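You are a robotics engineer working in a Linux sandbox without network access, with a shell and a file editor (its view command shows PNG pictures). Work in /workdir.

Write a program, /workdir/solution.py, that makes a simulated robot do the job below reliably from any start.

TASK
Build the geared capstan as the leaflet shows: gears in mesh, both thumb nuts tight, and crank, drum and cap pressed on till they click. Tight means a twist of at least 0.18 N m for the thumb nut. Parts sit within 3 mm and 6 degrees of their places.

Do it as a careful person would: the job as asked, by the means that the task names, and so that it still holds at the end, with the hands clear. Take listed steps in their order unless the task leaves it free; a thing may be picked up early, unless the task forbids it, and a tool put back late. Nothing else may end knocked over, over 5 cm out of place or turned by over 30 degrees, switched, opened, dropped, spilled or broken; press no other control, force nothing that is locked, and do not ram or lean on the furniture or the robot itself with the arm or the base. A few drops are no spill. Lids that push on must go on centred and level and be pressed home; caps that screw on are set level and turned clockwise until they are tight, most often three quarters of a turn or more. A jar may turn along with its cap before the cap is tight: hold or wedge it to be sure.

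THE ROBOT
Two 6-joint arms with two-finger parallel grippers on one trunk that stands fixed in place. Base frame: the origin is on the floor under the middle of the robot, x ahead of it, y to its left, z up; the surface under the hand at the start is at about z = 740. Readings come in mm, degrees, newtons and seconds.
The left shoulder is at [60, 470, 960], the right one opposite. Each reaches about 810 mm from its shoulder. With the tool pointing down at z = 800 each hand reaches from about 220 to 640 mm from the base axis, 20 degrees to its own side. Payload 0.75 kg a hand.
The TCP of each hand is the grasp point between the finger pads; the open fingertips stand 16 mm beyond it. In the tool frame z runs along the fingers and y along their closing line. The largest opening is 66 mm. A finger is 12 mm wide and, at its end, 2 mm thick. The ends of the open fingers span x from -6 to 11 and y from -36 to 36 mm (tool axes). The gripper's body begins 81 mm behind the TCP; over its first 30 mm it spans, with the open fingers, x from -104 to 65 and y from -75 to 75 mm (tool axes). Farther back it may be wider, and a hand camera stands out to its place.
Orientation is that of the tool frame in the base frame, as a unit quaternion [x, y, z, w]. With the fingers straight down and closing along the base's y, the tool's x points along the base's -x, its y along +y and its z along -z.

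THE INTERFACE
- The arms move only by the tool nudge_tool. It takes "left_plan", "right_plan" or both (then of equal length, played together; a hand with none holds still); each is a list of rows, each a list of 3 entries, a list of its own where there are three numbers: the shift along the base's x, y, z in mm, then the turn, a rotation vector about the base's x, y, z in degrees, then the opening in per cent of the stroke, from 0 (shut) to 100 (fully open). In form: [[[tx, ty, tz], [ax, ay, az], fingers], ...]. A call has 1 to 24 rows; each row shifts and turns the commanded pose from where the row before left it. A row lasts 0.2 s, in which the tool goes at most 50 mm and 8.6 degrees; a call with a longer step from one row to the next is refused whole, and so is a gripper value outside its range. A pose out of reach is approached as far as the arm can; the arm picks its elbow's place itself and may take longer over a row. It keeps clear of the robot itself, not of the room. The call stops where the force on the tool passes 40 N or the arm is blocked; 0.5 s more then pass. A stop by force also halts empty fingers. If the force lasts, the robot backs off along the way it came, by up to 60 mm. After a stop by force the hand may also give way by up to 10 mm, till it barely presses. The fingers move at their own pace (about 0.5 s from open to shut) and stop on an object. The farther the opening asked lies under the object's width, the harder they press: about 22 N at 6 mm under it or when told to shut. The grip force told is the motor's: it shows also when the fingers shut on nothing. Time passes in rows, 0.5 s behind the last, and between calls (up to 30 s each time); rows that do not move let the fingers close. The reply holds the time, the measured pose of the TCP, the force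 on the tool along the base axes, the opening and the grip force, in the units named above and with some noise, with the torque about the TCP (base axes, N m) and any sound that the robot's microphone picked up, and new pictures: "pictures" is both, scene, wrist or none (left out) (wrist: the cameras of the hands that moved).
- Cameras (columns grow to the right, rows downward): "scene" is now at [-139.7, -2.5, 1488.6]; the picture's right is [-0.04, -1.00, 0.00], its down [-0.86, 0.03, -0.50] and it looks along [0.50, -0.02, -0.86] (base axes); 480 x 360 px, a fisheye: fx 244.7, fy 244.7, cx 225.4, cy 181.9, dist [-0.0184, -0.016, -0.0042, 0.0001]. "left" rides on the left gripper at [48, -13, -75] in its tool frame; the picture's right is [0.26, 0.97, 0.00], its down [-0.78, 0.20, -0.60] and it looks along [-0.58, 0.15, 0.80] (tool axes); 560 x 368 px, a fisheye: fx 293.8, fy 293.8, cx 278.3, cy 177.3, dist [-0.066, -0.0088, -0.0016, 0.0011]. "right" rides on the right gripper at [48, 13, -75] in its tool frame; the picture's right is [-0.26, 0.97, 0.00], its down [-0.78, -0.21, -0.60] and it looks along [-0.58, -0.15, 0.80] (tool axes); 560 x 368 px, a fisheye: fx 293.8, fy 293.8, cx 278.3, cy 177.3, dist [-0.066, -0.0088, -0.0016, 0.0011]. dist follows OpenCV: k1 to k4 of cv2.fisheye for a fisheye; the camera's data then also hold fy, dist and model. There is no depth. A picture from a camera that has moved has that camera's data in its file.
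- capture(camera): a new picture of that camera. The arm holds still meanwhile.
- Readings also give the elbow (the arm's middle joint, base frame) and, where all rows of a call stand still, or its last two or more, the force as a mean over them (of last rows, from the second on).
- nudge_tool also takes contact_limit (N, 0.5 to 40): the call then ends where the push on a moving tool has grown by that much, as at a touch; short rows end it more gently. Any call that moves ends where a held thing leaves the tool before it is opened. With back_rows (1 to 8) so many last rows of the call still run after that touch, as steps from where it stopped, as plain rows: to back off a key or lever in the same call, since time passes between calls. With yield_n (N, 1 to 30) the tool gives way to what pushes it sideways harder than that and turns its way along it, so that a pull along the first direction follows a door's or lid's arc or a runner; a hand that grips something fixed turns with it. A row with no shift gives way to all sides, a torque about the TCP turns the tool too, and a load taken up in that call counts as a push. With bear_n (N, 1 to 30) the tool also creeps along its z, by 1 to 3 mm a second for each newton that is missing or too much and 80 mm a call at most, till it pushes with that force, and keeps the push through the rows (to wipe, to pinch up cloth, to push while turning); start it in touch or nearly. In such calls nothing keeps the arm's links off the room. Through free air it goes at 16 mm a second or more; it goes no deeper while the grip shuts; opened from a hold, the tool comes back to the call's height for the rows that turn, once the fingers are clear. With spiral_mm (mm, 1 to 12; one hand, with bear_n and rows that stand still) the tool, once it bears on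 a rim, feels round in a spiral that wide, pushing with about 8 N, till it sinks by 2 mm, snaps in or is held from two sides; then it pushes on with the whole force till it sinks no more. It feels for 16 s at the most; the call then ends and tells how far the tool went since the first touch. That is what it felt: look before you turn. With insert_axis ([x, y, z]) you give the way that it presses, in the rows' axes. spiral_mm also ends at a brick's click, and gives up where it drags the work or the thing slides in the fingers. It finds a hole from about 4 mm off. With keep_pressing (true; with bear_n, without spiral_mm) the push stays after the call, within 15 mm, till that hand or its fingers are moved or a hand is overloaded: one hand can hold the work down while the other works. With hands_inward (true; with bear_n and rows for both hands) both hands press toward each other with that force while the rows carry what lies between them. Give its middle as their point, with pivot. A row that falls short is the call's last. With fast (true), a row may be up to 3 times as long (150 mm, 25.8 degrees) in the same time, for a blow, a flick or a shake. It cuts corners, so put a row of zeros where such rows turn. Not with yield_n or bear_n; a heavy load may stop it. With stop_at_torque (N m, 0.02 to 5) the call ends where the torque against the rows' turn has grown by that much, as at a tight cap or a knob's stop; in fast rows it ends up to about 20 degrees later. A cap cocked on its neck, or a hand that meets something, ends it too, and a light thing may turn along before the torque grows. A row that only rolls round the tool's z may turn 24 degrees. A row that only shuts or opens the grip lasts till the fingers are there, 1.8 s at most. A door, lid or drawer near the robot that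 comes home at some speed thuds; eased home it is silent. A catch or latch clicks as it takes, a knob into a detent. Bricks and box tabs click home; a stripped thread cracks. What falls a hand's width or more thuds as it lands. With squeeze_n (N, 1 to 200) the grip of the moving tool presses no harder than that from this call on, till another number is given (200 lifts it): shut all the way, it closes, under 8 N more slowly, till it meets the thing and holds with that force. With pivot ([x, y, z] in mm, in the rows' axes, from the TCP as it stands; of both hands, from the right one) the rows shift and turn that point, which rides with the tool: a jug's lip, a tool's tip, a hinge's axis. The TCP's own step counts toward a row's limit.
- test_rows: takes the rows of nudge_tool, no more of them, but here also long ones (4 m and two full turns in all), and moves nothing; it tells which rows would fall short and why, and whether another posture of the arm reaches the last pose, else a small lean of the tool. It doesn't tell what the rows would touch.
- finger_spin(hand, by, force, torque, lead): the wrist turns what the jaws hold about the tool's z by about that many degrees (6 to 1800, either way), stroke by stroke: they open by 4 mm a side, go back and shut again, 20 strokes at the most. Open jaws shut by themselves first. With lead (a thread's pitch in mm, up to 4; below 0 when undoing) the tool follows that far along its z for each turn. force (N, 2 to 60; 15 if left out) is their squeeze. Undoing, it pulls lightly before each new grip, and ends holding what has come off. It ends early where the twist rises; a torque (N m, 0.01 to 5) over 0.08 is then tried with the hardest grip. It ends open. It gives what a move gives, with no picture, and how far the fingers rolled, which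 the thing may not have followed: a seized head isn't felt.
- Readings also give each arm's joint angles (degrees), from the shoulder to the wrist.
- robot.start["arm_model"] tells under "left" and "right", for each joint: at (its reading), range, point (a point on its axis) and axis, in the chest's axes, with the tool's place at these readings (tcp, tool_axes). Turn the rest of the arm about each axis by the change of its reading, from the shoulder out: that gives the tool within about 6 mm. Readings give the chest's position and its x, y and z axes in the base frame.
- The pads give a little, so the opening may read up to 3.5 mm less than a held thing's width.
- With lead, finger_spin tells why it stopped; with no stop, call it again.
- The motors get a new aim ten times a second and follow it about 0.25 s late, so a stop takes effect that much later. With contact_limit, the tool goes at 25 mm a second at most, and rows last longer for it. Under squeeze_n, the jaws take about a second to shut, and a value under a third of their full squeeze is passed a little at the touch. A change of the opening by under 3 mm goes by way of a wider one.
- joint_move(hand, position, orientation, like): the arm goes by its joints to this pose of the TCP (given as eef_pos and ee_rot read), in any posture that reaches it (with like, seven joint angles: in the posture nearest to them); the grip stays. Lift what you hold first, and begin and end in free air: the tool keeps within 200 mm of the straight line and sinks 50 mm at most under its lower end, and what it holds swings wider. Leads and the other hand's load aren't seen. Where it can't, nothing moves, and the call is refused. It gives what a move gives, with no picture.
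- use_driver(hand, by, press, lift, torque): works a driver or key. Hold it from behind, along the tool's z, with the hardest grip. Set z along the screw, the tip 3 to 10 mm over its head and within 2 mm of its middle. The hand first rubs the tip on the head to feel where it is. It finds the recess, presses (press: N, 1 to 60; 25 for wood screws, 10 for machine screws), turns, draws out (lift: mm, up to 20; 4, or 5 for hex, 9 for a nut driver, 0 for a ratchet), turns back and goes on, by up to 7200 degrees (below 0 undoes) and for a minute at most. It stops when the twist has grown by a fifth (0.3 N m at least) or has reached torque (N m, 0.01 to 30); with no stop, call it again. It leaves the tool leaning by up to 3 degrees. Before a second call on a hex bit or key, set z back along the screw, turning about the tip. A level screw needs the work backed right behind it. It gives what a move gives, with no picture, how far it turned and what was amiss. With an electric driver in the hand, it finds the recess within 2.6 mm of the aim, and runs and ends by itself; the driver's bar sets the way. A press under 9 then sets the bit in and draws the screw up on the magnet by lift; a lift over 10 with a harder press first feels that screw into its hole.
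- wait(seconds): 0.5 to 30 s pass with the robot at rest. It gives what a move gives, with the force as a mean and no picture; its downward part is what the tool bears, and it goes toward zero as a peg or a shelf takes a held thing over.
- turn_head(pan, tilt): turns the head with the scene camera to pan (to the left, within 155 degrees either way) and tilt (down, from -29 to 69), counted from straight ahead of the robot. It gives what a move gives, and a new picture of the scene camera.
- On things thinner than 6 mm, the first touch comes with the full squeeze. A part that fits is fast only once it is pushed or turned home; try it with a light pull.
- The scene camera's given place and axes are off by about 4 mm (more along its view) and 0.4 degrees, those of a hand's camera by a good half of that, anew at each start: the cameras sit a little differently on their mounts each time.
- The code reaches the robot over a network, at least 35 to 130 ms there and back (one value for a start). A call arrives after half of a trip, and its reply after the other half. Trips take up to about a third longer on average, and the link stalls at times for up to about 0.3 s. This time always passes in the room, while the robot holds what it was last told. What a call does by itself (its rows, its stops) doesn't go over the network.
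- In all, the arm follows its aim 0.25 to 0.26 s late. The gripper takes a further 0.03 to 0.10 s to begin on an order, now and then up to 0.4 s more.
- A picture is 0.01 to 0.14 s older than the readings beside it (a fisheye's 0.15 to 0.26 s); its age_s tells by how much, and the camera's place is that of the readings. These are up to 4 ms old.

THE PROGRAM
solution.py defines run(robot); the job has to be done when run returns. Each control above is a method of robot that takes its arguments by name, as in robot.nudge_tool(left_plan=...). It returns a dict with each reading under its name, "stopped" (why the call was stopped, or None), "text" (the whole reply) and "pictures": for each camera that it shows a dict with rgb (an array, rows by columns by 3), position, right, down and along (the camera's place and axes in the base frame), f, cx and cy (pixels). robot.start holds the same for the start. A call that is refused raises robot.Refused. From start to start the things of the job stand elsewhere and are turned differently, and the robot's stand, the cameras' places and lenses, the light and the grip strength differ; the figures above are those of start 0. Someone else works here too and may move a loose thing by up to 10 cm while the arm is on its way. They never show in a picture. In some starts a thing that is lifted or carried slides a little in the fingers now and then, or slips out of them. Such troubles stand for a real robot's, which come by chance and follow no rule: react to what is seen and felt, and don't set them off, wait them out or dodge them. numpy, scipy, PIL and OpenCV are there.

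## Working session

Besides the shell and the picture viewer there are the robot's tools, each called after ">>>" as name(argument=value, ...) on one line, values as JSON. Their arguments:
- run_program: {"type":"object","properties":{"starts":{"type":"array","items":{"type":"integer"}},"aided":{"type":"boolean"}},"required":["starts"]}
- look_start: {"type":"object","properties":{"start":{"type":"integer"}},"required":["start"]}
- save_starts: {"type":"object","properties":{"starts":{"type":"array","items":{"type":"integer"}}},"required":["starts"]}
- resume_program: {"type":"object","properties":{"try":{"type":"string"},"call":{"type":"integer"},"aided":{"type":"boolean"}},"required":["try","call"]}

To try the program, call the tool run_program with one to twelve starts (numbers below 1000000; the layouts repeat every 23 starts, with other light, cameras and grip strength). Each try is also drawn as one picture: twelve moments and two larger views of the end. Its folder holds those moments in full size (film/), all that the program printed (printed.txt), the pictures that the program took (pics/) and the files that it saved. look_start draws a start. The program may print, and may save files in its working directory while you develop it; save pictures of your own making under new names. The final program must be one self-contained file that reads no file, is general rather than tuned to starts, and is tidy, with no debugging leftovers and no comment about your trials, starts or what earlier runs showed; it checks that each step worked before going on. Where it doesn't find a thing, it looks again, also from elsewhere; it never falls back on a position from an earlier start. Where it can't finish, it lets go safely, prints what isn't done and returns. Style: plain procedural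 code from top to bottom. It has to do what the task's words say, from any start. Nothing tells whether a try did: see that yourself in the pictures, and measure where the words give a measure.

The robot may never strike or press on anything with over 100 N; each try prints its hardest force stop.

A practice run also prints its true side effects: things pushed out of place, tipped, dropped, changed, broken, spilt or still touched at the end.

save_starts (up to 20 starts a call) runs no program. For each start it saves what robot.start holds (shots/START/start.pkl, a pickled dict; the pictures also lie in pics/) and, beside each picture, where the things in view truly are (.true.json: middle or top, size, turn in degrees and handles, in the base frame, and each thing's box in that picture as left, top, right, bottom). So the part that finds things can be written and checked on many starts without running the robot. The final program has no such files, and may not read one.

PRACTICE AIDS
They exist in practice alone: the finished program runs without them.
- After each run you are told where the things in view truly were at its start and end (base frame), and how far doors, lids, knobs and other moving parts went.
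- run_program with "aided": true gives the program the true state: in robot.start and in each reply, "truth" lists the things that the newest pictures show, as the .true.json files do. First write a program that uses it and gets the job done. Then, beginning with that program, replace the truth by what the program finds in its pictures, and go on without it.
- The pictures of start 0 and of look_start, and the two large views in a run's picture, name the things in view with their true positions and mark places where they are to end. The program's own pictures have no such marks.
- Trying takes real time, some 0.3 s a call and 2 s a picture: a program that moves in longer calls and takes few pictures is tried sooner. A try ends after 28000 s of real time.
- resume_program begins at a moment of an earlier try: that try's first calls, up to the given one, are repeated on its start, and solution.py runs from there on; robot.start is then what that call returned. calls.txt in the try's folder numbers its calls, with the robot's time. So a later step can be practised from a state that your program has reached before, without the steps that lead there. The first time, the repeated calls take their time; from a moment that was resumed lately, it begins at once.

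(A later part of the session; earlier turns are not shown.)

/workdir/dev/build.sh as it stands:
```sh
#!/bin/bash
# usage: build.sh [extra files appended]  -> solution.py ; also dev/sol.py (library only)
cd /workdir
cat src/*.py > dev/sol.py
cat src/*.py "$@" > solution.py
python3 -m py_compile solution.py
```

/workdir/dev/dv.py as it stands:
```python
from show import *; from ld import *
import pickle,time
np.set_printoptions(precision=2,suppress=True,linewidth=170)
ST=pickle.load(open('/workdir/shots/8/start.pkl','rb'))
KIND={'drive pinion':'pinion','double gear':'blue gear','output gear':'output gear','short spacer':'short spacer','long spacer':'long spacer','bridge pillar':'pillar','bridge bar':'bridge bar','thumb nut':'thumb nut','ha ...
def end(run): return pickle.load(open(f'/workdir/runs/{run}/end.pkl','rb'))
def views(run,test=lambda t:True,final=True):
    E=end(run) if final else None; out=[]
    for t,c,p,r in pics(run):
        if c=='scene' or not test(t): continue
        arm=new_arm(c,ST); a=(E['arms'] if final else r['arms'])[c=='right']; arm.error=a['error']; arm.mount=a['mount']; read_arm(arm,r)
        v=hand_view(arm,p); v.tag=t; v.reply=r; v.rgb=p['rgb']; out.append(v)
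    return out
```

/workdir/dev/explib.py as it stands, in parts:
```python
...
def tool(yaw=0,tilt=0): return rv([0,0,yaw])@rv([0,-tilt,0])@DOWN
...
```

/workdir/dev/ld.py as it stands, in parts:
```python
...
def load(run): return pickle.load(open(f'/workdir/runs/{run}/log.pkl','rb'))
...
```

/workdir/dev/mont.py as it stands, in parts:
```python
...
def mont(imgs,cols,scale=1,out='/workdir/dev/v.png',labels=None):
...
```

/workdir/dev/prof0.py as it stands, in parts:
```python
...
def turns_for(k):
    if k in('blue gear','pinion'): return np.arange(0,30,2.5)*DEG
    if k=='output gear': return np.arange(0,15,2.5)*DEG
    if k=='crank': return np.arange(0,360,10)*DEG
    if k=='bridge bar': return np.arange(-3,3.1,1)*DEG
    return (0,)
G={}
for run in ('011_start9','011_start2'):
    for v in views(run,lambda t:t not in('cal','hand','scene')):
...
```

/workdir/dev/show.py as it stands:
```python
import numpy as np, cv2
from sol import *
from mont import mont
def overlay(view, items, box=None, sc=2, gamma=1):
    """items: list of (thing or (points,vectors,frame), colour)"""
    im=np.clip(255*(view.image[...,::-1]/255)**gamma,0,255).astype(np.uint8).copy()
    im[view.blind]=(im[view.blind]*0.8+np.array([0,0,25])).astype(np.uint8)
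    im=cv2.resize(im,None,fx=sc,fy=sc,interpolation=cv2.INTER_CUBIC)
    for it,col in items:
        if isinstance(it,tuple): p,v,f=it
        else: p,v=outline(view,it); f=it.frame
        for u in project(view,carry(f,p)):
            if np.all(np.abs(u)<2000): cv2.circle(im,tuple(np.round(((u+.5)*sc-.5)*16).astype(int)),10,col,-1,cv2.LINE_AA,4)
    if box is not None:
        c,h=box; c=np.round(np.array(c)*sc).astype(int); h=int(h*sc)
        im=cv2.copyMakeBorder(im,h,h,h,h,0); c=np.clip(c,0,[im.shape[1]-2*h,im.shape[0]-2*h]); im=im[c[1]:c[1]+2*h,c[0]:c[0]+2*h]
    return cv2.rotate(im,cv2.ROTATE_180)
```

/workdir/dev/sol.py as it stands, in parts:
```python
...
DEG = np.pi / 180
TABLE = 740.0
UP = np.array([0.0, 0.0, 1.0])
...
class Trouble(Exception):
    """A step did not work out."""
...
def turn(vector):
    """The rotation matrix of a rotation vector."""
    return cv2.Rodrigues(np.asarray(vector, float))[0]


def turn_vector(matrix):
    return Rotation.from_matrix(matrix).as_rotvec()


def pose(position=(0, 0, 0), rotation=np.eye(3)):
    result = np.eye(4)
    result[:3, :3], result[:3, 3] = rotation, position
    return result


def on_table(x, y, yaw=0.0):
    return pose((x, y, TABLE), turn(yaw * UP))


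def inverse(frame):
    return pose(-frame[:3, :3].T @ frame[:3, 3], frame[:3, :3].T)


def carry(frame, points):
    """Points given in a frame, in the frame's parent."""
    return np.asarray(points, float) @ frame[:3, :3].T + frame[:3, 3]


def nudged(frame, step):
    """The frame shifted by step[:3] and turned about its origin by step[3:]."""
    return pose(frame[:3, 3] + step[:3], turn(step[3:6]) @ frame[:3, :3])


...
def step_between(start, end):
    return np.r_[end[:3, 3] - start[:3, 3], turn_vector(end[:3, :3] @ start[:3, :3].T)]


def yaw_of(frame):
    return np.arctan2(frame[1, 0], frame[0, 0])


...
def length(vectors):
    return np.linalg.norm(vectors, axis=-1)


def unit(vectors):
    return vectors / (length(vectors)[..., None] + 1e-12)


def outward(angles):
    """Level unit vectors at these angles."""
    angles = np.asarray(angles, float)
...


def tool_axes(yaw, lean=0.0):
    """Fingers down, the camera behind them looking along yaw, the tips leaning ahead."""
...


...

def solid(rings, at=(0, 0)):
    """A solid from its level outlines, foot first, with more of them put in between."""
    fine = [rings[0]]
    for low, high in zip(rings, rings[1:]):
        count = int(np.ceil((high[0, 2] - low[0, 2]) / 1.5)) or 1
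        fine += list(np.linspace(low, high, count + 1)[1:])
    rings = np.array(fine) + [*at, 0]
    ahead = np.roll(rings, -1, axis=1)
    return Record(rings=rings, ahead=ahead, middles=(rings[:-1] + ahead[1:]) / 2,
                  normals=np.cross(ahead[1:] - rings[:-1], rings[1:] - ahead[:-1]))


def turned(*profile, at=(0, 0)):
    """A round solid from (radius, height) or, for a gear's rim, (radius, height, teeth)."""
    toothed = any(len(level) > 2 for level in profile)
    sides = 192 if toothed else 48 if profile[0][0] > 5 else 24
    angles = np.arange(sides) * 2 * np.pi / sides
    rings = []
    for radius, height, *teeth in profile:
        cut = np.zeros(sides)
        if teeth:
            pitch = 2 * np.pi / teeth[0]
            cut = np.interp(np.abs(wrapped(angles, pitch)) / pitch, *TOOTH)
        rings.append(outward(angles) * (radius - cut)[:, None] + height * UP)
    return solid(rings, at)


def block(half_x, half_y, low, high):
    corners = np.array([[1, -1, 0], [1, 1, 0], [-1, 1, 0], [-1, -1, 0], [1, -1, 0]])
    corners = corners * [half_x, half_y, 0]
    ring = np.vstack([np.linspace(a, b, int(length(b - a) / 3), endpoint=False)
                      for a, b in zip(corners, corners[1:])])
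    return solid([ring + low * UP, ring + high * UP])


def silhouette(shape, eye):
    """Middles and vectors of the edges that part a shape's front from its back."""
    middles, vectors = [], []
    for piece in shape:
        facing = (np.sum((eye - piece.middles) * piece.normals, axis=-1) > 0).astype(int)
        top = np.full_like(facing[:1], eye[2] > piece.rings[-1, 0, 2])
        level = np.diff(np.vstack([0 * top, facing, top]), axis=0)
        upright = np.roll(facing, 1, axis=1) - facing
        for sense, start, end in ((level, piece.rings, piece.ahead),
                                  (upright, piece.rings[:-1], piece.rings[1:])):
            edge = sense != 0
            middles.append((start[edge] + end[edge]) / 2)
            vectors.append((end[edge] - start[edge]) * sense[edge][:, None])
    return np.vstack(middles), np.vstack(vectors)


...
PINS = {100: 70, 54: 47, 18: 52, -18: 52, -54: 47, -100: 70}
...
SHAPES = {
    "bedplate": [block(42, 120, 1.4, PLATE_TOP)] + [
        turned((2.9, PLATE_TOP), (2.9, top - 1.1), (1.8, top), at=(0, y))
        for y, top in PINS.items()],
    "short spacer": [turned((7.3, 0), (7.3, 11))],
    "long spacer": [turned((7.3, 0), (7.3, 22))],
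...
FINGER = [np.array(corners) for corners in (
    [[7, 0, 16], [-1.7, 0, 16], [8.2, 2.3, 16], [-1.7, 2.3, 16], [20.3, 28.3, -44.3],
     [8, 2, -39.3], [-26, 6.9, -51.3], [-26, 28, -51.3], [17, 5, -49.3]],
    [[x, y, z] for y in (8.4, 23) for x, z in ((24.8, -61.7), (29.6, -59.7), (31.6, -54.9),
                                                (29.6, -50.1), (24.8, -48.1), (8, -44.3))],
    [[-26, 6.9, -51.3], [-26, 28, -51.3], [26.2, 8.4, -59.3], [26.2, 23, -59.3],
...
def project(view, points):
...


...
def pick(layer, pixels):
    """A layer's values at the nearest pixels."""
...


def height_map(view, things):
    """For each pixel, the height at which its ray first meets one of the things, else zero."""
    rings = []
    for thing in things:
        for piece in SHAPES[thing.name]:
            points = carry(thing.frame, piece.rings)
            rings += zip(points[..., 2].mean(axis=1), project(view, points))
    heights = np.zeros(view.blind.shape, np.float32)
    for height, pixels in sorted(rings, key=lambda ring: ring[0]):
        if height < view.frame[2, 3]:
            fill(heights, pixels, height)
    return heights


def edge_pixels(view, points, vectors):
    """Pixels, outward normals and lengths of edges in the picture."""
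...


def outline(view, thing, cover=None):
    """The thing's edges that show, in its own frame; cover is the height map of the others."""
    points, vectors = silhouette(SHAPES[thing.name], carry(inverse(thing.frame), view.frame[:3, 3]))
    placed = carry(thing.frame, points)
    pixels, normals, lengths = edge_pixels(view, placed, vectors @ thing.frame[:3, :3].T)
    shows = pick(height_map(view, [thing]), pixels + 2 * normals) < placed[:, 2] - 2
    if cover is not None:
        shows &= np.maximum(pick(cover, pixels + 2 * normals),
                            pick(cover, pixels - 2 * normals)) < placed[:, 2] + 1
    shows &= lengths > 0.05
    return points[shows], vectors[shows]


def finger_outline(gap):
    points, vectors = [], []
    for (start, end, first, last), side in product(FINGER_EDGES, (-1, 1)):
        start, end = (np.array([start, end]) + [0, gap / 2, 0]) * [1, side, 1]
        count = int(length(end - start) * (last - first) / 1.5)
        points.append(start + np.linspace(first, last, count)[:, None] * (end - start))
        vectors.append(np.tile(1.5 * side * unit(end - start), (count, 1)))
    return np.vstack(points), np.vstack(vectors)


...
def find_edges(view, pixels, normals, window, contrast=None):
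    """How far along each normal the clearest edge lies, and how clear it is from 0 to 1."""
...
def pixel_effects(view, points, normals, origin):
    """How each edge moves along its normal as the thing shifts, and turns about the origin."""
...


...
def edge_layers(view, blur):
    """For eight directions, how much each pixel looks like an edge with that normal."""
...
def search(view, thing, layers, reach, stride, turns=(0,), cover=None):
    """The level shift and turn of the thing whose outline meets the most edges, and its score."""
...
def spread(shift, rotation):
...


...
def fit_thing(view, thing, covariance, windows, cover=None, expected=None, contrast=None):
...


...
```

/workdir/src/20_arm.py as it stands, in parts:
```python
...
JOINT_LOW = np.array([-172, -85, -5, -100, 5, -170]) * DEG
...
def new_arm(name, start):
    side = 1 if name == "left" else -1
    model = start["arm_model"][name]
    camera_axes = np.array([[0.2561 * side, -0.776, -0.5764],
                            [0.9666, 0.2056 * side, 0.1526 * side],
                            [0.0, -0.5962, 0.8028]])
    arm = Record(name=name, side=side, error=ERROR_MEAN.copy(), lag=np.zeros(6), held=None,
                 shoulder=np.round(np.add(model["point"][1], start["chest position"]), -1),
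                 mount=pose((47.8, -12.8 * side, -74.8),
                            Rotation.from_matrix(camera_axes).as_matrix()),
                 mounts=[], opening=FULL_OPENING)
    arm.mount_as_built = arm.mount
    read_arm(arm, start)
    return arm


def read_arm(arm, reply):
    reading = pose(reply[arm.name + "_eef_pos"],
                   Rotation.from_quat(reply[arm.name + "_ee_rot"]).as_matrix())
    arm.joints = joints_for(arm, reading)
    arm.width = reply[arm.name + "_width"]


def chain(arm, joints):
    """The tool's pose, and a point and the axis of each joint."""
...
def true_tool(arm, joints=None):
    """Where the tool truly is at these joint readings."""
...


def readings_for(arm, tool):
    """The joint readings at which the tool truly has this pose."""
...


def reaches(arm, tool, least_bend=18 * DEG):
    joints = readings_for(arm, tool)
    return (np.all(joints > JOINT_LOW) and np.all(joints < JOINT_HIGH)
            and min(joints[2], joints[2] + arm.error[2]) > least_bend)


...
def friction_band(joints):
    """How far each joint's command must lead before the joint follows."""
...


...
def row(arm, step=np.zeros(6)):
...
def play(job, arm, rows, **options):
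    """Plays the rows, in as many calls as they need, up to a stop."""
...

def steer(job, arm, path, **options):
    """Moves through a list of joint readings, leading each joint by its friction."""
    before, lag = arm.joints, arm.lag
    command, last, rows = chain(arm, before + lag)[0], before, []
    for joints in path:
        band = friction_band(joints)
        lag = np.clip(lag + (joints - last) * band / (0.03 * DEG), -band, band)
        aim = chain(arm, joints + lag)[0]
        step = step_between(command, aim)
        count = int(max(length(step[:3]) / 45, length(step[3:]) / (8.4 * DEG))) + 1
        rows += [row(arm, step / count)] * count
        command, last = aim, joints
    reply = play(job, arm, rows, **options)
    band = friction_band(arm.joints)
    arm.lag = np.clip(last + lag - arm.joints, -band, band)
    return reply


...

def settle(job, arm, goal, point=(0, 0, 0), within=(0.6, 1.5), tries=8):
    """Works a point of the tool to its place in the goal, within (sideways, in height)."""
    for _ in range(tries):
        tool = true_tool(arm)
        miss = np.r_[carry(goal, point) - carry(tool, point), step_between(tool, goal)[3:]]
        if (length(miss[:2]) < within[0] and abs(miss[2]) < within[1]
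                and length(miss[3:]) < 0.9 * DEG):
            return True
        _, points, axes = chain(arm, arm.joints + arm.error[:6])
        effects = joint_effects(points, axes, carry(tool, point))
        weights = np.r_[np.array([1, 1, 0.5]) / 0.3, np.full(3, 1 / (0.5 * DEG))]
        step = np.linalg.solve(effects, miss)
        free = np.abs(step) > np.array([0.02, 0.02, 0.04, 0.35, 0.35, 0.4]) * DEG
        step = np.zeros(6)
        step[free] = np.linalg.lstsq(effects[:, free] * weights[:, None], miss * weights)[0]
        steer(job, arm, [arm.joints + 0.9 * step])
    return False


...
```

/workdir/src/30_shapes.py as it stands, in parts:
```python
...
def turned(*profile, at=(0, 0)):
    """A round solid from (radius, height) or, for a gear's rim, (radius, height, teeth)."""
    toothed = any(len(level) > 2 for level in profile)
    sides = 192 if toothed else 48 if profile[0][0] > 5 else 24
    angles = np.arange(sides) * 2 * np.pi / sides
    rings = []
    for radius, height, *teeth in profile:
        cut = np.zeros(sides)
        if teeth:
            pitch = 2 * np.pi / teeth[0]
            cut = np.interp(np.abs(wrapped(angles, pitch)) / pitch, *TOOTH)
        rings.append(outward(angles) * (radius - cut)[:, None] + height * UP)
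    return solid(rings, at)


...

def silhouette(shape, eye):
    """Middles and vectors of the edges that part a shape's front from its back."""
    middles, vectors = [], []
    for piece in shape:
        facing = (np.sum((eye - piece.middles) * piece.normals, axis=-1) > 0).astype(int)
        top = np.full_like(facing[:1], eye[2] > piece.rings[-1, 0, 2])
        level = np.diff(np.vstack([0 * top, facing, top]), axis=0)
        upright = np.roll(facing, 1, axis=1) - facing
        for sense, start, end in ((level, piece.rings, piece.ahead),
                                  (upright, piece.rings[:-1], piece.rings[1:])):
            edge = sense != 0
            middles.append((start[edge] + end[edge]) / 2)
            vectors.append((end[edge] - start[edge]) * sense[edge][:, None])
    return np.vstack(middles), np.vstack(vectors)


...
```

View /workdir/dev/v.png

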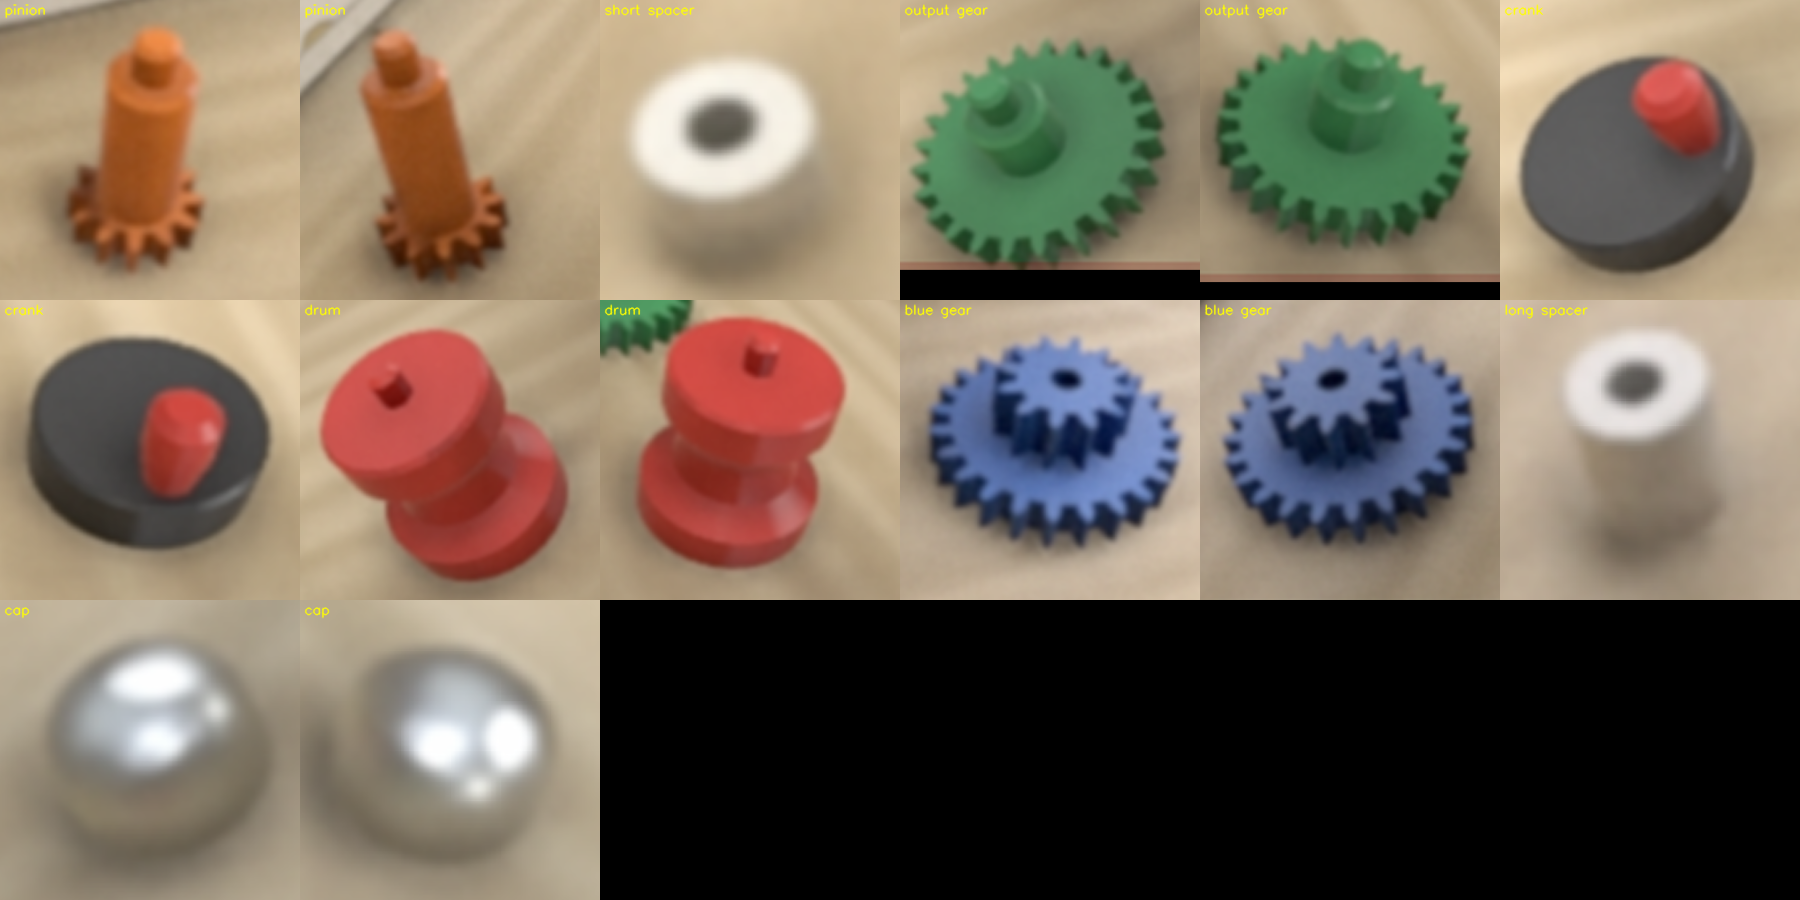

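```bash
cd /workdir; python3 - <<'E'
p='src/30_shapes.py'; s=open(p).read()
s=s.replace('''def solid(rings, at=(0, 0)):
    """A solid from its level outlines, foot first, with more of them put in between."""''','''def solid(rings, at=(0, 0), rim=False):
    """A solid from its level outlines, foot first; with rim, its top stands out from its side."""''')
s=s.replace('''    return Record(rings=rings, ahead=ahead, middles=(rings[:-1] + ahead[1:]) / 2,''','''    return Record(rings=rings, ahead=ahead, middles=(rings[:-1] + ahead[1:]) / 2, rim=rim,''')
s=s.replace('def turned(*profile, at=(0, 0)):','def turned(*profile, at=(0, 0), rim=False):')
s=s.replace('''    return solid(rings, at)


def block(half_x, half_y, low, high):''','''    return solid(rings, at, rim)


def hole(radius, height, y=0):
    return turned((radius, height), at=(0, y), rim=True)


def block(half_x, half_y, low, high, rim=False):''')
s=s.replace("return solid([ring + low * UP, ring + high * UP])","return solid([ring + low * UP, ring + high * UP], rim=rim)")
s=s.replace('''        top = np.full_like(facing[:1], eye[2] > piece.rings[-1, 0, 2])
        level = np.diff(np.vstack([0 * top, facing, top]), axis=0)
''','''        top = np.full(piece.rings.shape[1], int(eye[2] > piece.rings[-1, 0, 2]))
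        level = np.diff(np.vstack([0 * top, facing, top]), axis=0)
        if piece.rim:
            level[-1] = top
''')
open(p,'w').write(s)
p='src/40_sight.py'; s=open(p).read()
s=s.replace('''    """For each pixel, the height at which its ray first meets one of the things, else zero."""''','''    """For each pixel, the height at which its ray first meets one of the things."""''')
s=s.replace("heights = np.zeros(view.blind.shape, np.float32)","heights = np.full(view.blind.shape, -np.inf, np.float32)")
a=s.index('def outline(view'); b=s.index('def finger_outline')
s=s[:a]+'''def seen_from(view, frame):
    return Record(**{**vars(view), "frame": frame})


def outline(view, thing, cover=None):
    """The thing's edges that show, in its own frame; cover is the height map of the others."""
    local = seen_from(view, inverse(thing.frame) @ view.frame)
    points, vectors = silhouette(SHAPES[thing.name], local.frame[:3, 3])
    pixels, normals, lengths = edge_pixels(local, points, vectors)
    own = height_map(local, [Record(name=thing.name, frame=pose())])
    shows = (lengths > 0.05) & (pick(own, pixels + 2 * normals) < points[:, 2] + 0.5)
    if cover is not None:
        shows &= (np.maximum(pick(cover, pixels + 2 * normals), pick(cover, pixels - 2 * normals))
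                  < carry(thing.frame, points)[:, 2] + 1.5)
    return points[shows], vectors[shows]


'''+s[b:]
open(p,'w').write(s)
E
dev/build.sh; cd dev; cat > prof1.py <<'E'
import sol,sys
from dv import *
from prof0 import turns_for
def setT(p): sol.TOOTH=((p['t0'],p['t1']),(0,p['td']))
def gear(p):
    setT(p); return [turned((p['R'],0,24),(p['R'],p['h'],24),(p['r'],p['h'],12),(p['r'],p['H'],12)),hole(p['o'],p['H'])]
def pinion(p):
    setT(p); return [turned((p['r'],0,12),(p['r'],p['h'],12),(p['s'],p['h']),(p['s'],p['hs']),(p['g'],p['hs']),(p['g'],p['H']-1),(p['g']-p['c'],p['H']))]
def green(p):
    setT(p); return [turned((p['R'],0,24),(p['R'],p['h'],24),(p['s'],p['h']),(p['s'],p['hs']),(p['g'],p['hs']),(p['g'],p['H']-1),(p['g']-p['c'],p['H']))]
tube=lambda rim:lambda p:[turned((p['r'],0),(p['r'],p['H']),rim=rim),hole(p['o'],p['H'])]
TT=dict(t0=.1,t1=.29,td=4.2)
M={'blue gear':(gear,dict(R=25.6,h=10,r=13.6,H=21,o=3.2,**TT),dict(H=.3)),
'pinion':(pinion,dict(r=13.6,h=10,s=7.5,hs=45,g=3.5,H=53,c=.8,**TT),dict(H=.3)),
'output gear':(green,dict(R=25.6,h=10,s=7.5,hs=23,g=3.5,H=31,c=.8,**TT),dict(H=.3)),
'short spacer':(tube(1),dict(r=7.3,H=11,o=3.2),dict(H=.1)),'long spacer':(tube(1),dict(r=7.3,H=22,o=3.2),dict(H=.1)),
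'pillar':(tube(0),dict(r=7.8,H=34,o=3.2),dict(H=.3)),
'thumb nut':(lambda p:[turned((p['r']-p['c'],0),(p['r'],1),(p['r'],p['H']-1),(p['r']-p['d'],p['H'])),hole(p['o'],p['H'])],dict(r=13,c=.5,d=.5,H=14,o=3.2),dict(H=.3)),
'crank':(lambda p:[turned((p['r']-p['c'],0),(p['r'],1),(p['r'],p['h'])),turned((p['a'],p['h']),(p['b'],p['k']),(p['t'],p['H']),at=(p['x'],0))],dict(r=20,c=.3,h=12,a=4.3,b=5.3,k=26,t=3.5,H=29,x=12.5),dict(H=.3)),
'drum':(lambda p:[turned((p['R'],0),(p['R'],p['h1']),(p['w'],p['h2']),(p['w'],p['h3']),(p['r'],p['h4']),(p['r'],p['h5']),(p['g'],p['h5']),(p['g'],p['H']-1),(p['g']-.7,p['H']))],dict(R=19,h1=8,w=11.5,h2=14,h3=25,r=16.5,h4=30,h5=40,g=2.7,H=46),dict(H=.3)),
'cap':(lambda p:[turned((p['r0'],0),(p['r1'],4.5),(p['r2'],8.5),(p['r3'],12),(p['r4'],14.5),(1,15.5))],dict(r0=11,r1=11,r2=10.2,r3=8,r4=4.6),dict(r0=.4,r1=.4)),
'bridge bar':(lambda p:[block(p['x'],116,0,p['H'],rim=True)]+[hole(p['o'] if abs(y)!=54 else p['O'],p['H'],y) for y in PINS],dict(x=15,H=8.6,o=3.6,O=8),dict(H=.3))}
V={}
for run in ('011_start9','011_start2'):
    for v in views(run,lambda t:t not in('cal','hand','scene')):
        *n,x,y,yaw=v.tag.split(); v.key=(run,v.tag); v.at=float(x),float(y),float(yaw); V.setdefault(KIND[' '.join(n)],[]).append(v)
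ims=[];lab=[]
for k in (sys.argv[1:] or M):
    make,p0,sg=M[k]; names=list(p0); x0=np.array([p0[n] for n in names],float); sig=np.array([sg.get(n,.03 if n in('t0','t1') else 1.5) for n in names]); x=x0.copy()
    def setp(x): SHAPES[k]=make(dict(zip(names,x)))
    setp(x); vs=V[k]; keys=sorted({v.key for v in vs}); inst=np.zeros((len(keys),3)); n=len(x)
    for v in vs:
        v.th=Record(name=k,frame=on_table(*v.at[:2],(v.at[2]+90)*DEG*(k=='bridge bar')))
        v.th.frame=search(v,v.th,edge_layers(v,1),9,1,turns_for(k))[1]; v.f=fit_thing(v,v.th,spread([5,5,1.5],[.3,.3,5]),(5,3,2)); v.th.frame=v.f.frame
    for i,kk in enumerate(keys): inst[i]=np.mean([v.th.frame[:3,3] for v in vs if v.key==kk],0)
    for it,win in enumerate((4,3,2,2,1.5,1.5,1.5)):
        N=n+inst.size+7*len(vs); H=np.zeros((N,N)); g=np.zeros(N); tot=[]
        obs=[]
        setp(x)
        for v in vs:
            pts,vec=outline(v,v.th); P=carry(v.th.frame,pts); u,nn,ln=edge_pixels(v,P,vec@v.th.frame[:3,:3].T)
            off,cl=find_edges(v,u,nn,win); w=cl*~pick(v.blind,u)*np.minimum(ln,6)/6/.35**2/(1+(off/max(.5,win*.3))**2)**2
            obs.append((pts,unit(vec),u,nn,off,w,pixel_effects(v,P,nn,v.th.frame[:3,3]),np.zeros((len(u),n)))); tot.append(np.average(np.abs(off)+(cl==0)<.6,weights=ln))
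        for j in range(n):
            d=.002 if names[j] in('t0','t1') else .02; xx=x.copy(); xx[j]+=d; setp(xx)
            for v,o in zip(vs,obs):
                q,qv=silhouette(SHAPES[k],carry(inverse(v.th.frame),v.frame[:3,3])); dist,i=cKDTree(q).query(o[0])
                o[7][:,j]=np.where(dist<.1,((project(v,carry(v.th.frame,q[i]))-o[2])*o[3]).sum(1)/d,0)
        for m,(v,o) in enumerate(zip(vs,obs)):
            a=n+inst.size+7*m; idx=np.r_[:n,a:a+7]; J=np.c_[o[7],o[6],np.ones(len(o[4]))]; H[np.ix_(idx,idx)]+=J.T*o[5]@J; g[idx]+=J.T@(o[5]*o[4])
            i=keys.index(v.key); b=n+3*i; A=np.zeros((3,N)); A[:,a:a+3]=np.eye(3); A[:,b:b+3]=-np.eye(3); H+=A.T@A/.5**2; g+=A.T@(inst[i]-v.th.frame[:3,3])/.5**2
            for c,s,val in((3,.2*DEG,-v.th.frame[2,1]),(4,.2*DEG,v.th.frame[2,0]),(5,5*DEG,0),(6,.08,0)): H[a+c,a+c]+=1/s**2; g[a+c]+=val/s**2*(1 if c<5 else 0)*(-1 if c==3 else 1)*(-1 if c==3 else 1)*0
            tv=turn_vector(v.th.frame[:3,:3]@turn(-yaw_of(v.th.frame)*UP)); g[a+3:a+5]-=tv[:2]/(.2*DEG)**2
        for i in range(len(keys)): H[n+3*i+2,n+3*i+2]+=1/1.5**2; g[n+3*i+2]+=(TABLE-inst[i,2])/1.5**2
        H[:n,:n]+=np.diag(1/sig**2); g[:n]+=(x0-x)/sig**2
        s=np.linalg.solve(H,g); x+=s[:n]; inst+=s[n:n+inst.size].reshape(-1,3)
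        for m,v in enumerate(vs): a=n+inst.size+7*m; v.th.frame=nudged(v.th.frame,s[a:a+6])
    setp(x); sd=np.sqrt(np.diag(np.linalg.inv(H)))[:n]
    print(k,' '.join(f'{a}={b:.2f}({c:.2f})' for a,b,c in zip(names,x,sd)),'z',inst[:,2]-TABLE,'hit',np.array(tot))
    for v in sorted(vs,key=lambda v:unit(v.frame[:3,3]-v.th.frame[:3,3])[2])[::max(1,len(vs)-1)]:
        th=v.th; u=project(v,carry(th.frame,np.vstack([p.rings.reshape(-1,3) for p in SHAPES[k]]))); h=np.ptp(u,axis=0).max()/2+8
        ims.append(cv2.resize(overlay(v,[(th,(255,0,255))],box=((u.min(0)+u.max(0))/2,h),sc=4,gamma=.7),(280,280),interpolation=cv2.INTER_AREA)); lab.append(k)
mont(ims,6,labels=lab)
E
sed -i 's/^G={}$/G={}\nRUNS=("011_start9","011_start2") if __name__=="__main__" else ()/; s/^for run in (.011_start9.,.011_start2.):/for run in RUNS:/' prof0.py; time python3 prof1.py
```

```text
blue gear R=25.60(0.11) h=8.57(0.11) r=13.65(0.07) H=20.43(0.12) o=2.90(0.04) t0=0.10(0.00) t1=0.29(0.01) td=4.10(0.05) z [-0.33 -0.43  0.36 -1.  ] hit [0.68 0.64 0.59 0.61 0.66 0.65 0.64 0.64]
pinion r=13.59(0.07) h=8.81(0.19) s=7.77(0.04) hs=43.49(0.20) g=3.79(0.06) H=52.68(0.21) c=0.99(0.18) t0=0.10(0.01) t1=0.30(0.02) td=3.81(0.11) z [-1.07 -0.64] hit [0.8  0.8  0.71 0.72 0.88 0.81]
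output gear R=25.72(0.14) h=8.35(0.14) s=7.76(0.11) hs=21.07(0.31) g=3.62(0.10) H=30.76(0.20) c=1.06(0.47) t0=0.10(0.00) t1=0.31(0.01) td=4.12(0.07) z [-0.78 -0.58] hit [0.79 0.83 0.83 0.74 0.74 0.74]
short spacer r=7.37(0.06) H=10.99(0.10) o=2.93(0.06) z [-0.12 -1.15] hit [0.79 0.72 0.87]
long spacer r=7.35(0.06) H=21.99(0.10) o=2.93(0.06) z [-1.32 -0.37] hit [0.89 0.82 0.74 0.76]
pillar r=7.73(0.05) H=33.51(0.20) o=2.97(0.05) z [-0.29 -0.66 -1.31] hit [1.   0.96 0.99 1.  ]
thumb nut r=12.99(0.09) c=0.50(1.50) d=0.50(1.50) H=13.72(0.27) o=3.14(0.07) z [-0.93 -0.24  0.04  0.55] hit [0.65 0.78 0.81 0.72]
crank r=19.78(0.12) c=0.21(0.15) h=11.39(0.31) a=3.99(0.12) b=5.70(0.07) k=26.36(0.42) t=3.69(0.39) H=29.00(0.29) x=12.81(0.12) z [-0.32  0.41] hit [0.95 0.9  0.89 0.95]
drum R=18.85(0.09) h1=9.06(0.23) w=11.33(0.19) h2=14.00(1.50) h3=25.00(1.50) r=16.83(0.07) h4=29.67(0.19) h5=38.00(0.17) g=2.94(0.06) H=45.90(0.24) z [-0.55  0.14] hit [0.88 0.87 0.93 0.75 0.83 0.82]
cap r0=10.88(0.19) r1=10.79(0.17) r2=10.23(0.28) r3=9.23(0.23) r4=4.60(1.50) z [ 1.94 -0.08] hit [0.3  0.25 0.6  0.69]
bridge bar x=14.97(0.04) H=8.75(0.27) o=3.54(0.05) O=8.60(0.05) z [-1.39 -1.89] hit [0.61 0.66]
real	0m8.279s
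user	0m8.151s
sys	0m0.286s
```

View /workdir/dev/v.png

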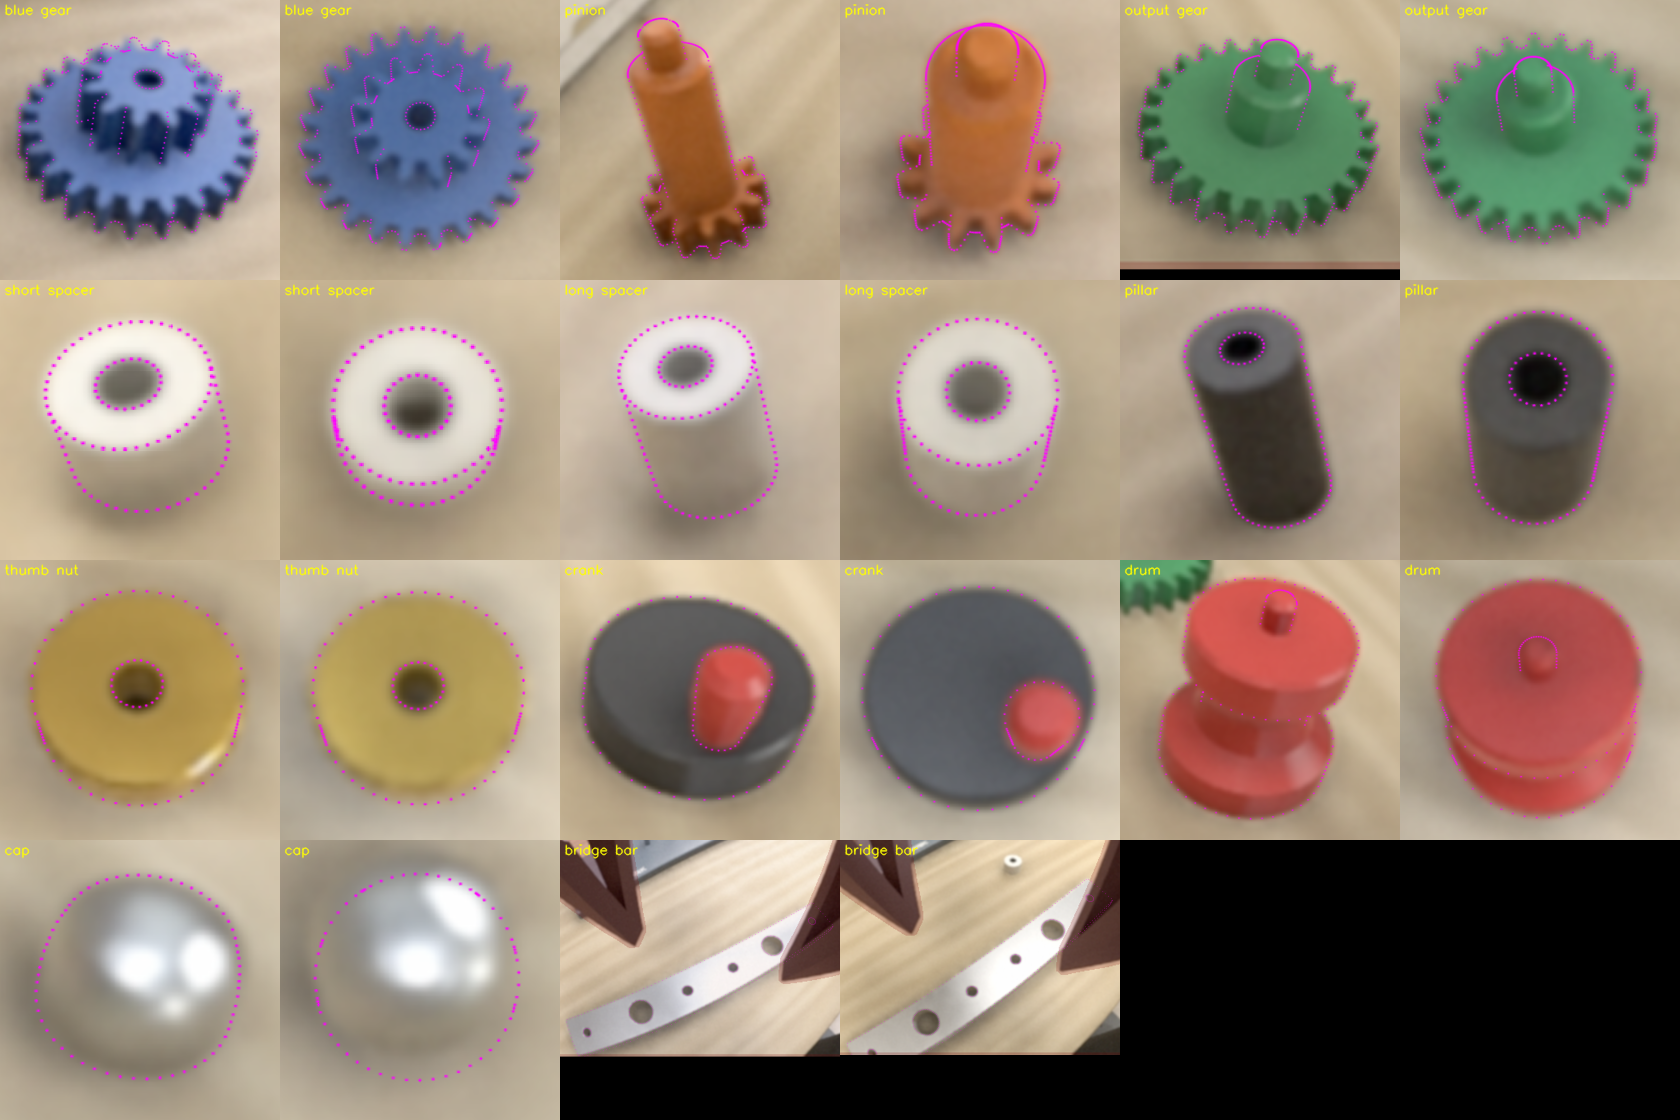

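```bash
cd /workdir; python3 - <<'E'
p='src/30_shapes.py'; s=open(p).read()
a=s.index('TOOTH = ')
s=s[:a]+'''TOOTH = (0.1, 0.3), (0, 4.1)
PLATE_TOP = 10.0
PINS = {100: 70, 54: 47, 18: 52, -18: 52, -54: 47, -100: 70}
WHEEL = (25.6, 0, 24), (25.6, 8.5, 24)
DOUBLE_GEAR = [turned(*WHEEL, (13.6, 8.5, 12), (13.6, 20.5, 12)), hole(2.95, 20.5)]
SHAPES = {
    "bedplate": [block(42, 120, 1.4, PLATE_TOP)] + [
        turned((2.9, PLATE_TOP), (2.9, top - 1.1), (1.8, top), at=(0, y))
        for y, top in PINS.items()],
    "leaflet": [solid([rectangle(97 - z / 4, 210) + [z / 4, 0, z] for z in np.linspace(0, 265, 14)],
                      boxy=True)],
    "short spacer": [turned((7.4, 0), (7.4, 11), rim=True), hole(2.95, 11)],
    "long spacer": [turned((7.4, 0), (7.4, 22), rim=True), hole(2.95, 22)],
    "pinion": [turned((13.6, 0, 12), (13.6, 8.7, 12), (7.8, 8.7), (7.8, 43.5), (3.8, 43.5),
                      (3.8, 51.8), (2.8, 52.8))],
    "blue gear": DOUBLE_GEAR,
    "yellow gear": DOUBLE_GEAR,
    "output gear": [turned(*WHEEL, (7.8, 8.5), (7.8, 21.3), (3.8, 21.3), (3.8, 29.8), (2.8, 30.8))],
    "pillar": [turned((7.8, 0), (7.8, 33.7)), hole(2.95, 33.7)],
    "bridge bar": [block(15, 116, 0, 8.8, rim=True)] + [
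        hole(8.6 if abs(y) == 54 else 3.55, 8.8, y) for y in PINS],
    "thumb nut": [turned((12.5, 0), (13, 1), (13, 13.8)), hole(3.1, 13.8)],
    "crank": [turned((19.8, 0), (19.8, 11.4)),
              turned((4, 11.4), (5.7, 26.4), (3.7, 29), at=(12.8, 0))],
    "drum": [turned((18.9, 0), (18.9, 9), (11.3, 14), (11.3, 25), (16.85, 29.7), (16.85, 38),
                    (2.95, 38), (2.95, 45), (2.2, 46))],
    "cap": [turned((11, 0), (11, 4.5), (10.2, 8.5), (8, 12), (4.6, 14.5), (1, 15.5))],
}
'''
a=s.index('def solid('); b=s.index('def turned(')
s=s[:a]+'''def solid(rings, rim=False, boxy=False):
    """A solid from its level outlines, foot first; with rim, its top stands out from its side.

    Its columns (middle, half sides, rounding, top) stand for it when clearance is reckoned.
    """
    fine, columns = [rings[0]], []
    for low, high in zip(rings, rings[1:]):
        count = int(np.ceil((high[0, 2] - low[0, 2]) / 1.5))
        fine += list(np.linspace(low, high, max(count, 1) + 1)[1:])
        both = np.vstack([low, high])[:, :2]
        half = np.ptp(both, axis=0) / 2
        if count:
            columns.append([*(both.min(axis=0) + half), *(half * boxy), half.max() * (not boxy),
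                            high[0, 2]])
    rings = np.array(fine)
    ahead = np.roll(rings, -1, axis=1)
    return Record(rings=rings, ahead=ahead, middles=(rings[:-1] + ahead[1:]) / 2, rim=rim,
                  normals=np.cross(ahead[1:] - rings[:-1], rings[1:] - ahead[:-1]), columns=columns)


'''+s[b:]
s=s.replace('''        rings.append(outward(angles) * (radius - cut)[:, None] + height * UP)
    return solid(rings, at, rim)''','''        rings.append(outward(angles) * (radius - cut)[:, None] + [*at, height])
    return solid(rings, rim)''')
a=s.index('def block('); b=s.index('def silhouette(')
s=s[:a]+'''def rectangle(half_x, half_y):
    corners = np.array([[1, -1, 0], [1, 1, 0], [-1, 1, 0], [-1, -1, 0], [1, -1, 0]])
    return np.vstack([np.linspace(start, end, count, endpoint=False) for start, end, count
                      in zip(corners, corners[1:], (80, 24, 80, 24))]) * [half_x, half_y, 0]


def block(half_x, half_y, low, high, rim=False):
    return solid([rectangle(half_x, half_y) + height * UP for height in (low, high)], rim, True)


'''+s[b:]
open(p,'w').write(s)

p='src/20_arm.py'; s=open(p).read()
a=s.index('def steer('); b=s.index('def settle(')
s=s[:a]+'''def steer(job, arm, path, touching=False, **options):
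    """Moves through a list of joint readings, leading each joint by its friction.

    The lag is how far the command is ahead of the joints.  In free air, what is more than
    friction is put down to the arm's droop; in touch, it is what presses and is kept in mind.
    """
    last, lag, rows = arm.joints, arm.lag, []
    command = chain(arm, last + lag)[0]
    for joints in path:
        band = friction_band(joints)
        lag = np.clip(lag + (joints - last) * band / (0.03 * DEG), -band, band)
        aim = chain(arm, joints + lag)[0]
        step = step_between(command, aim)
        count = int(max(length(step[:3]) / 45, length(step[3:]) / (8.4 * DEG))) + 1
        rows += [row(arm, step / count)] * count
        command, last = aim, joints
    reply = play(job, arm, rows, **options)
    arm.lag = last + lag - arm.joints
    if reply["stopped"] or not touching:
        arm.lag = np.clip(arm.lag, -band, band)
    if reply["stopped"] and not touching:
        raise Trouble(f"the {arm.name} arm was stopped: {reply['stopped']}")
    return reply


def line(arm, start, end, stride):
    """Joint readings along a straight line between two true poses."""
    step = step_between(start, end)
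    count = int(max(length(step[:3]) / stride, length(step[3:]) / (7.5 * DEG))) + 1
    return [readings_for(arm, nudged(start, step * (index + 1) / count)) for index in range(count)]


def move(job, arm, goal, stride=25, **options):
    return steer(job, arm, line(arm, true_tool(arm), goal, stride), **options)


'''+s[b:]
s=s.replace('''    arm.width = reply[arm.name + "_width"]
''','''    arm.width = reply[arm.name + "_width"]
    if arm.held:
        arm.held.frame = true_tool(arm) @ arm.grip
''')
s=s.replace('lag=np.zeros(6), held=None,','lag=np.zeros(6), held=None, grip=None,')
s=s.replace('''def reaches(arm, tool, least_bend=18 * DEG):
    joints = readings_for(arm, tool)
    return (np.all(joints > JOINT_LOW)''','''def reaches(arm, tool, least_bend=18 * DEG):
    joints = readings_for(arm, tool)
    return (np.all(joints > JOINT_LOW)''')
open(p,'w').write(s)
E
cat > src/45_travel.py <<'E'


# ---------------------------------------------------------------- keeping clear

# The hand behind its fingers, as boxes in the left tool's frame: rail, cameras and wrist.
HAND_BOXES = [((-30, -76, -112), (30, 76, -80)), ((-105, -27, -145), (-30, 27, -92)),
              ((30, -28, -102), (66, 2, -73)), ((-34, -34, -230), (34, 34, -112))]
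BODY_POINTS = np.array([point for low, high in HAND_BOXES for point in product(*(
    np.linspace(a, b, int((b - a) / step) + 2) for a, b, step in zip(low, high, (16, 16, 40))))])
FINGER_POINTS = np.vstack([np.linspace(FINGER[0][a], FINGER[0][b], 12) for a, b in
                           ((0, 8), (1, 6), (2, 4), (3, 7), (2, 7), (4, 7))] + FINGER[1:])


def hand_points(arm, opening):
    """Points all over the hand and what it holds, in the tool frame."""
    finger = FINGER_POINTS + [0, opening / 2, 0]
    points = [finger, finger * [1, -1, 1], BODY_POINTS * [1, arm.side, 1]]
    if arm.held:
        points.append(carry(arm.grip, skin(arm.held)))
    return np.vstack(points)


def skin(thing):
    """Points around a thing, in its own frame."""
    rings = SHAPES[thing.name][0].rings
    return rings[::6, ::max(rings.shape[1] // 50, 2)].reshape(-1, 3)


def obstacles(job, *except_for):
    """The columns of all that stands about: middle, heading, half sides, rounding and top."""
    columns = [(x, y, 1, 0, 0, 0, radius, TABLE + height) for x, y, radius, height in job.clutter]
    carried = [arm.held for arm in job.arms]
    for thing in job.things:
        if thing.frame is None or any(thing is other for other in (*except_for, *carried)):
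            continue
        for piece in SHAPES[thing.name]:
            for x, y, *size, top in piece.columns:
                middle = carry(thing.frame, [x, y, top])
                columns.append((*middle[:2], *unit(thing.frame[:2, 0]), *size, middle[2]))
    return np.array(columns)


def clearance(points, columns):
    """The least distance from the points to the columns, up to 30."""
    low, high = points.min(axis=0), points.max(axis=0)
    gaps = length(np.maximum(np.maximum(low[:2] - columns[:, :2], columns[:, :2] - high[:2]), 0))
    near = (gaps < length(columns[:, 4:6]) + columns[:, 6] + 30) & (columns[:, 7] > low[2] - 30)
    x, y, cosine, sine, half_x, half_y, rounding, top = columns[near].T[..., None]
    x, y = points[:, 0] - x, points[:, 1] - y
    aside = np.hypot(np.maximum(np.abs(cosine * x + sine * y) - half_x, 0),
                     np.maximum(np.abs(cosine * y - sine * x) - half_y, 0)) - rounding
    return np.maximum(aside, points[:, 2] - top).min(initial=30)


def drawn_in(arm, tool, height, distance):
    """The pose at another height, this much nearer to the shoulder, or more to be in reach."""
    inward = unit(np.r_[arm.shoulder[:2] - tool[:2, 3], 0])
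    for shift in np.arange(distance, distance + 200, 8):
        result = pose(np.r_[tool[:2, 3], height] + shift * inward, tool[:3, :3])
        if reaches(arm, result):
            break
    return result


def travel(job, arm, goal):
    """Takes the tool up, across and down to a true pose, on the lowest way that is clear."""
    start, columns = true_tool(arm), obstacles(job)
    points = hand_points(arm, max(arm.width, arm.opening))
    ends = [clearance(carry(tool, points), columns) for tool in (start, goal)]
    ways = []
    for distance, rise in product((0, 70, 140), (110, 150, 200, 260, 320)):
        height = max(TABLE + rise, min(start[2, 3], goal[2, 3]))
        up, over = (drawn_in(arm, tool, max(height, tool[2, 3]), distance) for tool in (start, goal))
        first, last = readings_for(arm, up), readings_for(arm, over)
        count = int(np.max(np.abs(last - first) / [4, 4, 6, 6, 6, 7.5]) / DEG) + 1
        legs = (line(arm, start, up, 25), list(np.linspace(first, last, count + 1)[1:]),
                line(arm, over, goal, 25))
        needs = min(ends[0] - 3, 15), min(min(ends) + 10, 22), min(ends[1] - 3, 15)
        spare = min(clearance(carry(true_tool(arm, joints), points), columns) - need
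                    for leg, need in zip(legs, needs) for joints in leg)
        ways.append((spare, sum(legs, [])))
        if spare >= 0:
            break
    spare, path = max(ways, key=lambda way: way[0])
    if spare < -8:
        raise Trouble(f"the {arm.name} arm finds no clear way")
    steer(job, arm, path)


def park(job, arm):
    """Takes the hand to its own side, out of the other's way and of the head camera's view."""
    goal = pose(arm.shoulder + [210, -30 * arm.side, 70], tool_axes(0))
    if length(step_between(true_tool(arm), goal)[:3]) > 40:
        travel(job, arm, goal)
E
cat > dev/lay.py <<'E'
import json,glob,pickle
from dv import *
def layout(s):
    T=[]
    for c in ('scene','left','right'):
        for t in json.load(open(f'/workdir/shots/{s}/pics/000_{c}.true.json'))['things']:
            if not any(u['name']==t['name'] and u['centre']==t['centre'] for u in T): T.append(t)
    return T
if __name__=='__main__':
  for s in range(23):
    T=layout(s); pl=[t for t in T if 'bedplate' in t['name']]; lf=[t for t in T if 'capstan leaflet' in t['name']]
    P=[t for t in T if t['name'] in KIND and 'bedplate' not in t['name']]
    d=[(min(np.hypot(t['centre'][0]-60,t['centre'][1]-y) for y in (470,-470)),t['name'].split()[-1][:5]) for t in P]
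    b=[t for t in T if t['name']=='bridge bar']
    print(s,len(P),pl and pl[0]['centre'][:2],'leaf',lf and (lf[0]['centre'][:2],lf[0]['yaw']),'bar',b and (b[0]['centre'][:2],b[0]['yaw']),[(int(a),n) for a,n in sorted(d)[::-1] if a>640])
E
dev/build.sh; cd dev; python3 lay.py | sed 's/\.0//g'
```

```text
0 14 [445, 100] leaf ([724, 166], -87) bar ([290, 131], -64) [(684, 'gear'), (677, 'crank')]
1 14 [445, 100] leaf [] bar ([288, 84], -95) [(664, 'drum'), (643, 'cap')]
2 14 [445, 100] leaf [] bar ([286, 158], -100) [(681, 'gear')]
3 14 [445, 100] leaf [] bar ([326, 91], 98) [(653, 'gear')]
4 14 [445, 100] leaf [] bar ([294, 141], -119) [(696, 'nut')]
5 14 [495, 150] leaf [] bar ([367, 188], -91) [(680, 'crank'), (678, 'gear')]
6 14 [545, 200] leaf [] bar ([413, 228], 92) [(725, 'cap'), (721, 'crank'), (688, 'nut'), (664, 'pilla'), (654, 'gear')]
7 14 [445, 200] leaf [] bar ([287, 146], -62) [(651, 'drum')]
8 14 [445, 100] leaf [] bar ([288, 135], -90) [(689, 'gear')]
9 14 [445, 100] leaf [] bar ([271, 171], -91) [(665, 'pinio')]
10 14 [445, 100] leaf [] bar ([290, 100], 115) []
11 14 [495, 100] leaf [] bar ([330, 95], -96) [(709, 'gear')]
12 14 [445, 100] leaf [] bar ([320, 194], -84) [(675, 'cap'), (649, 'gear')]
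13 13 [445, 100] leaf ([710, 96], -86) bar ([307, 9], 91) [(657, 'nut')]
14 12 [445, 100] leaf [] bar ([305, 158], 107) [(708, 'crank')]
15 14 [445, 100] leaf [] bar ([297, 190], -90) [(648, 'nut')]
16 14 [445, 100] leaf [] bar ([252, 87], -96) [(655, 'cap')]
17 14 [445, 100] leaf [] bar ([316, 106], -119) []
18 14 [495, 150] leaf [] bar ([352, 123], -88) [(678, 'gear'), (645, 'space')]
19 13 [495, 100] leaf [] bar ([355, 227], 72) []
20 13 [445, 100] leaf [] bar ([287, 128], 106) []
21 13 [495, 150] leaf [] bar ([399, 184], 91) [(720, 'gear')]
22 13 [445, 150] leaf [] bar ([308, 212], -86) [(658, 'gear')]
```

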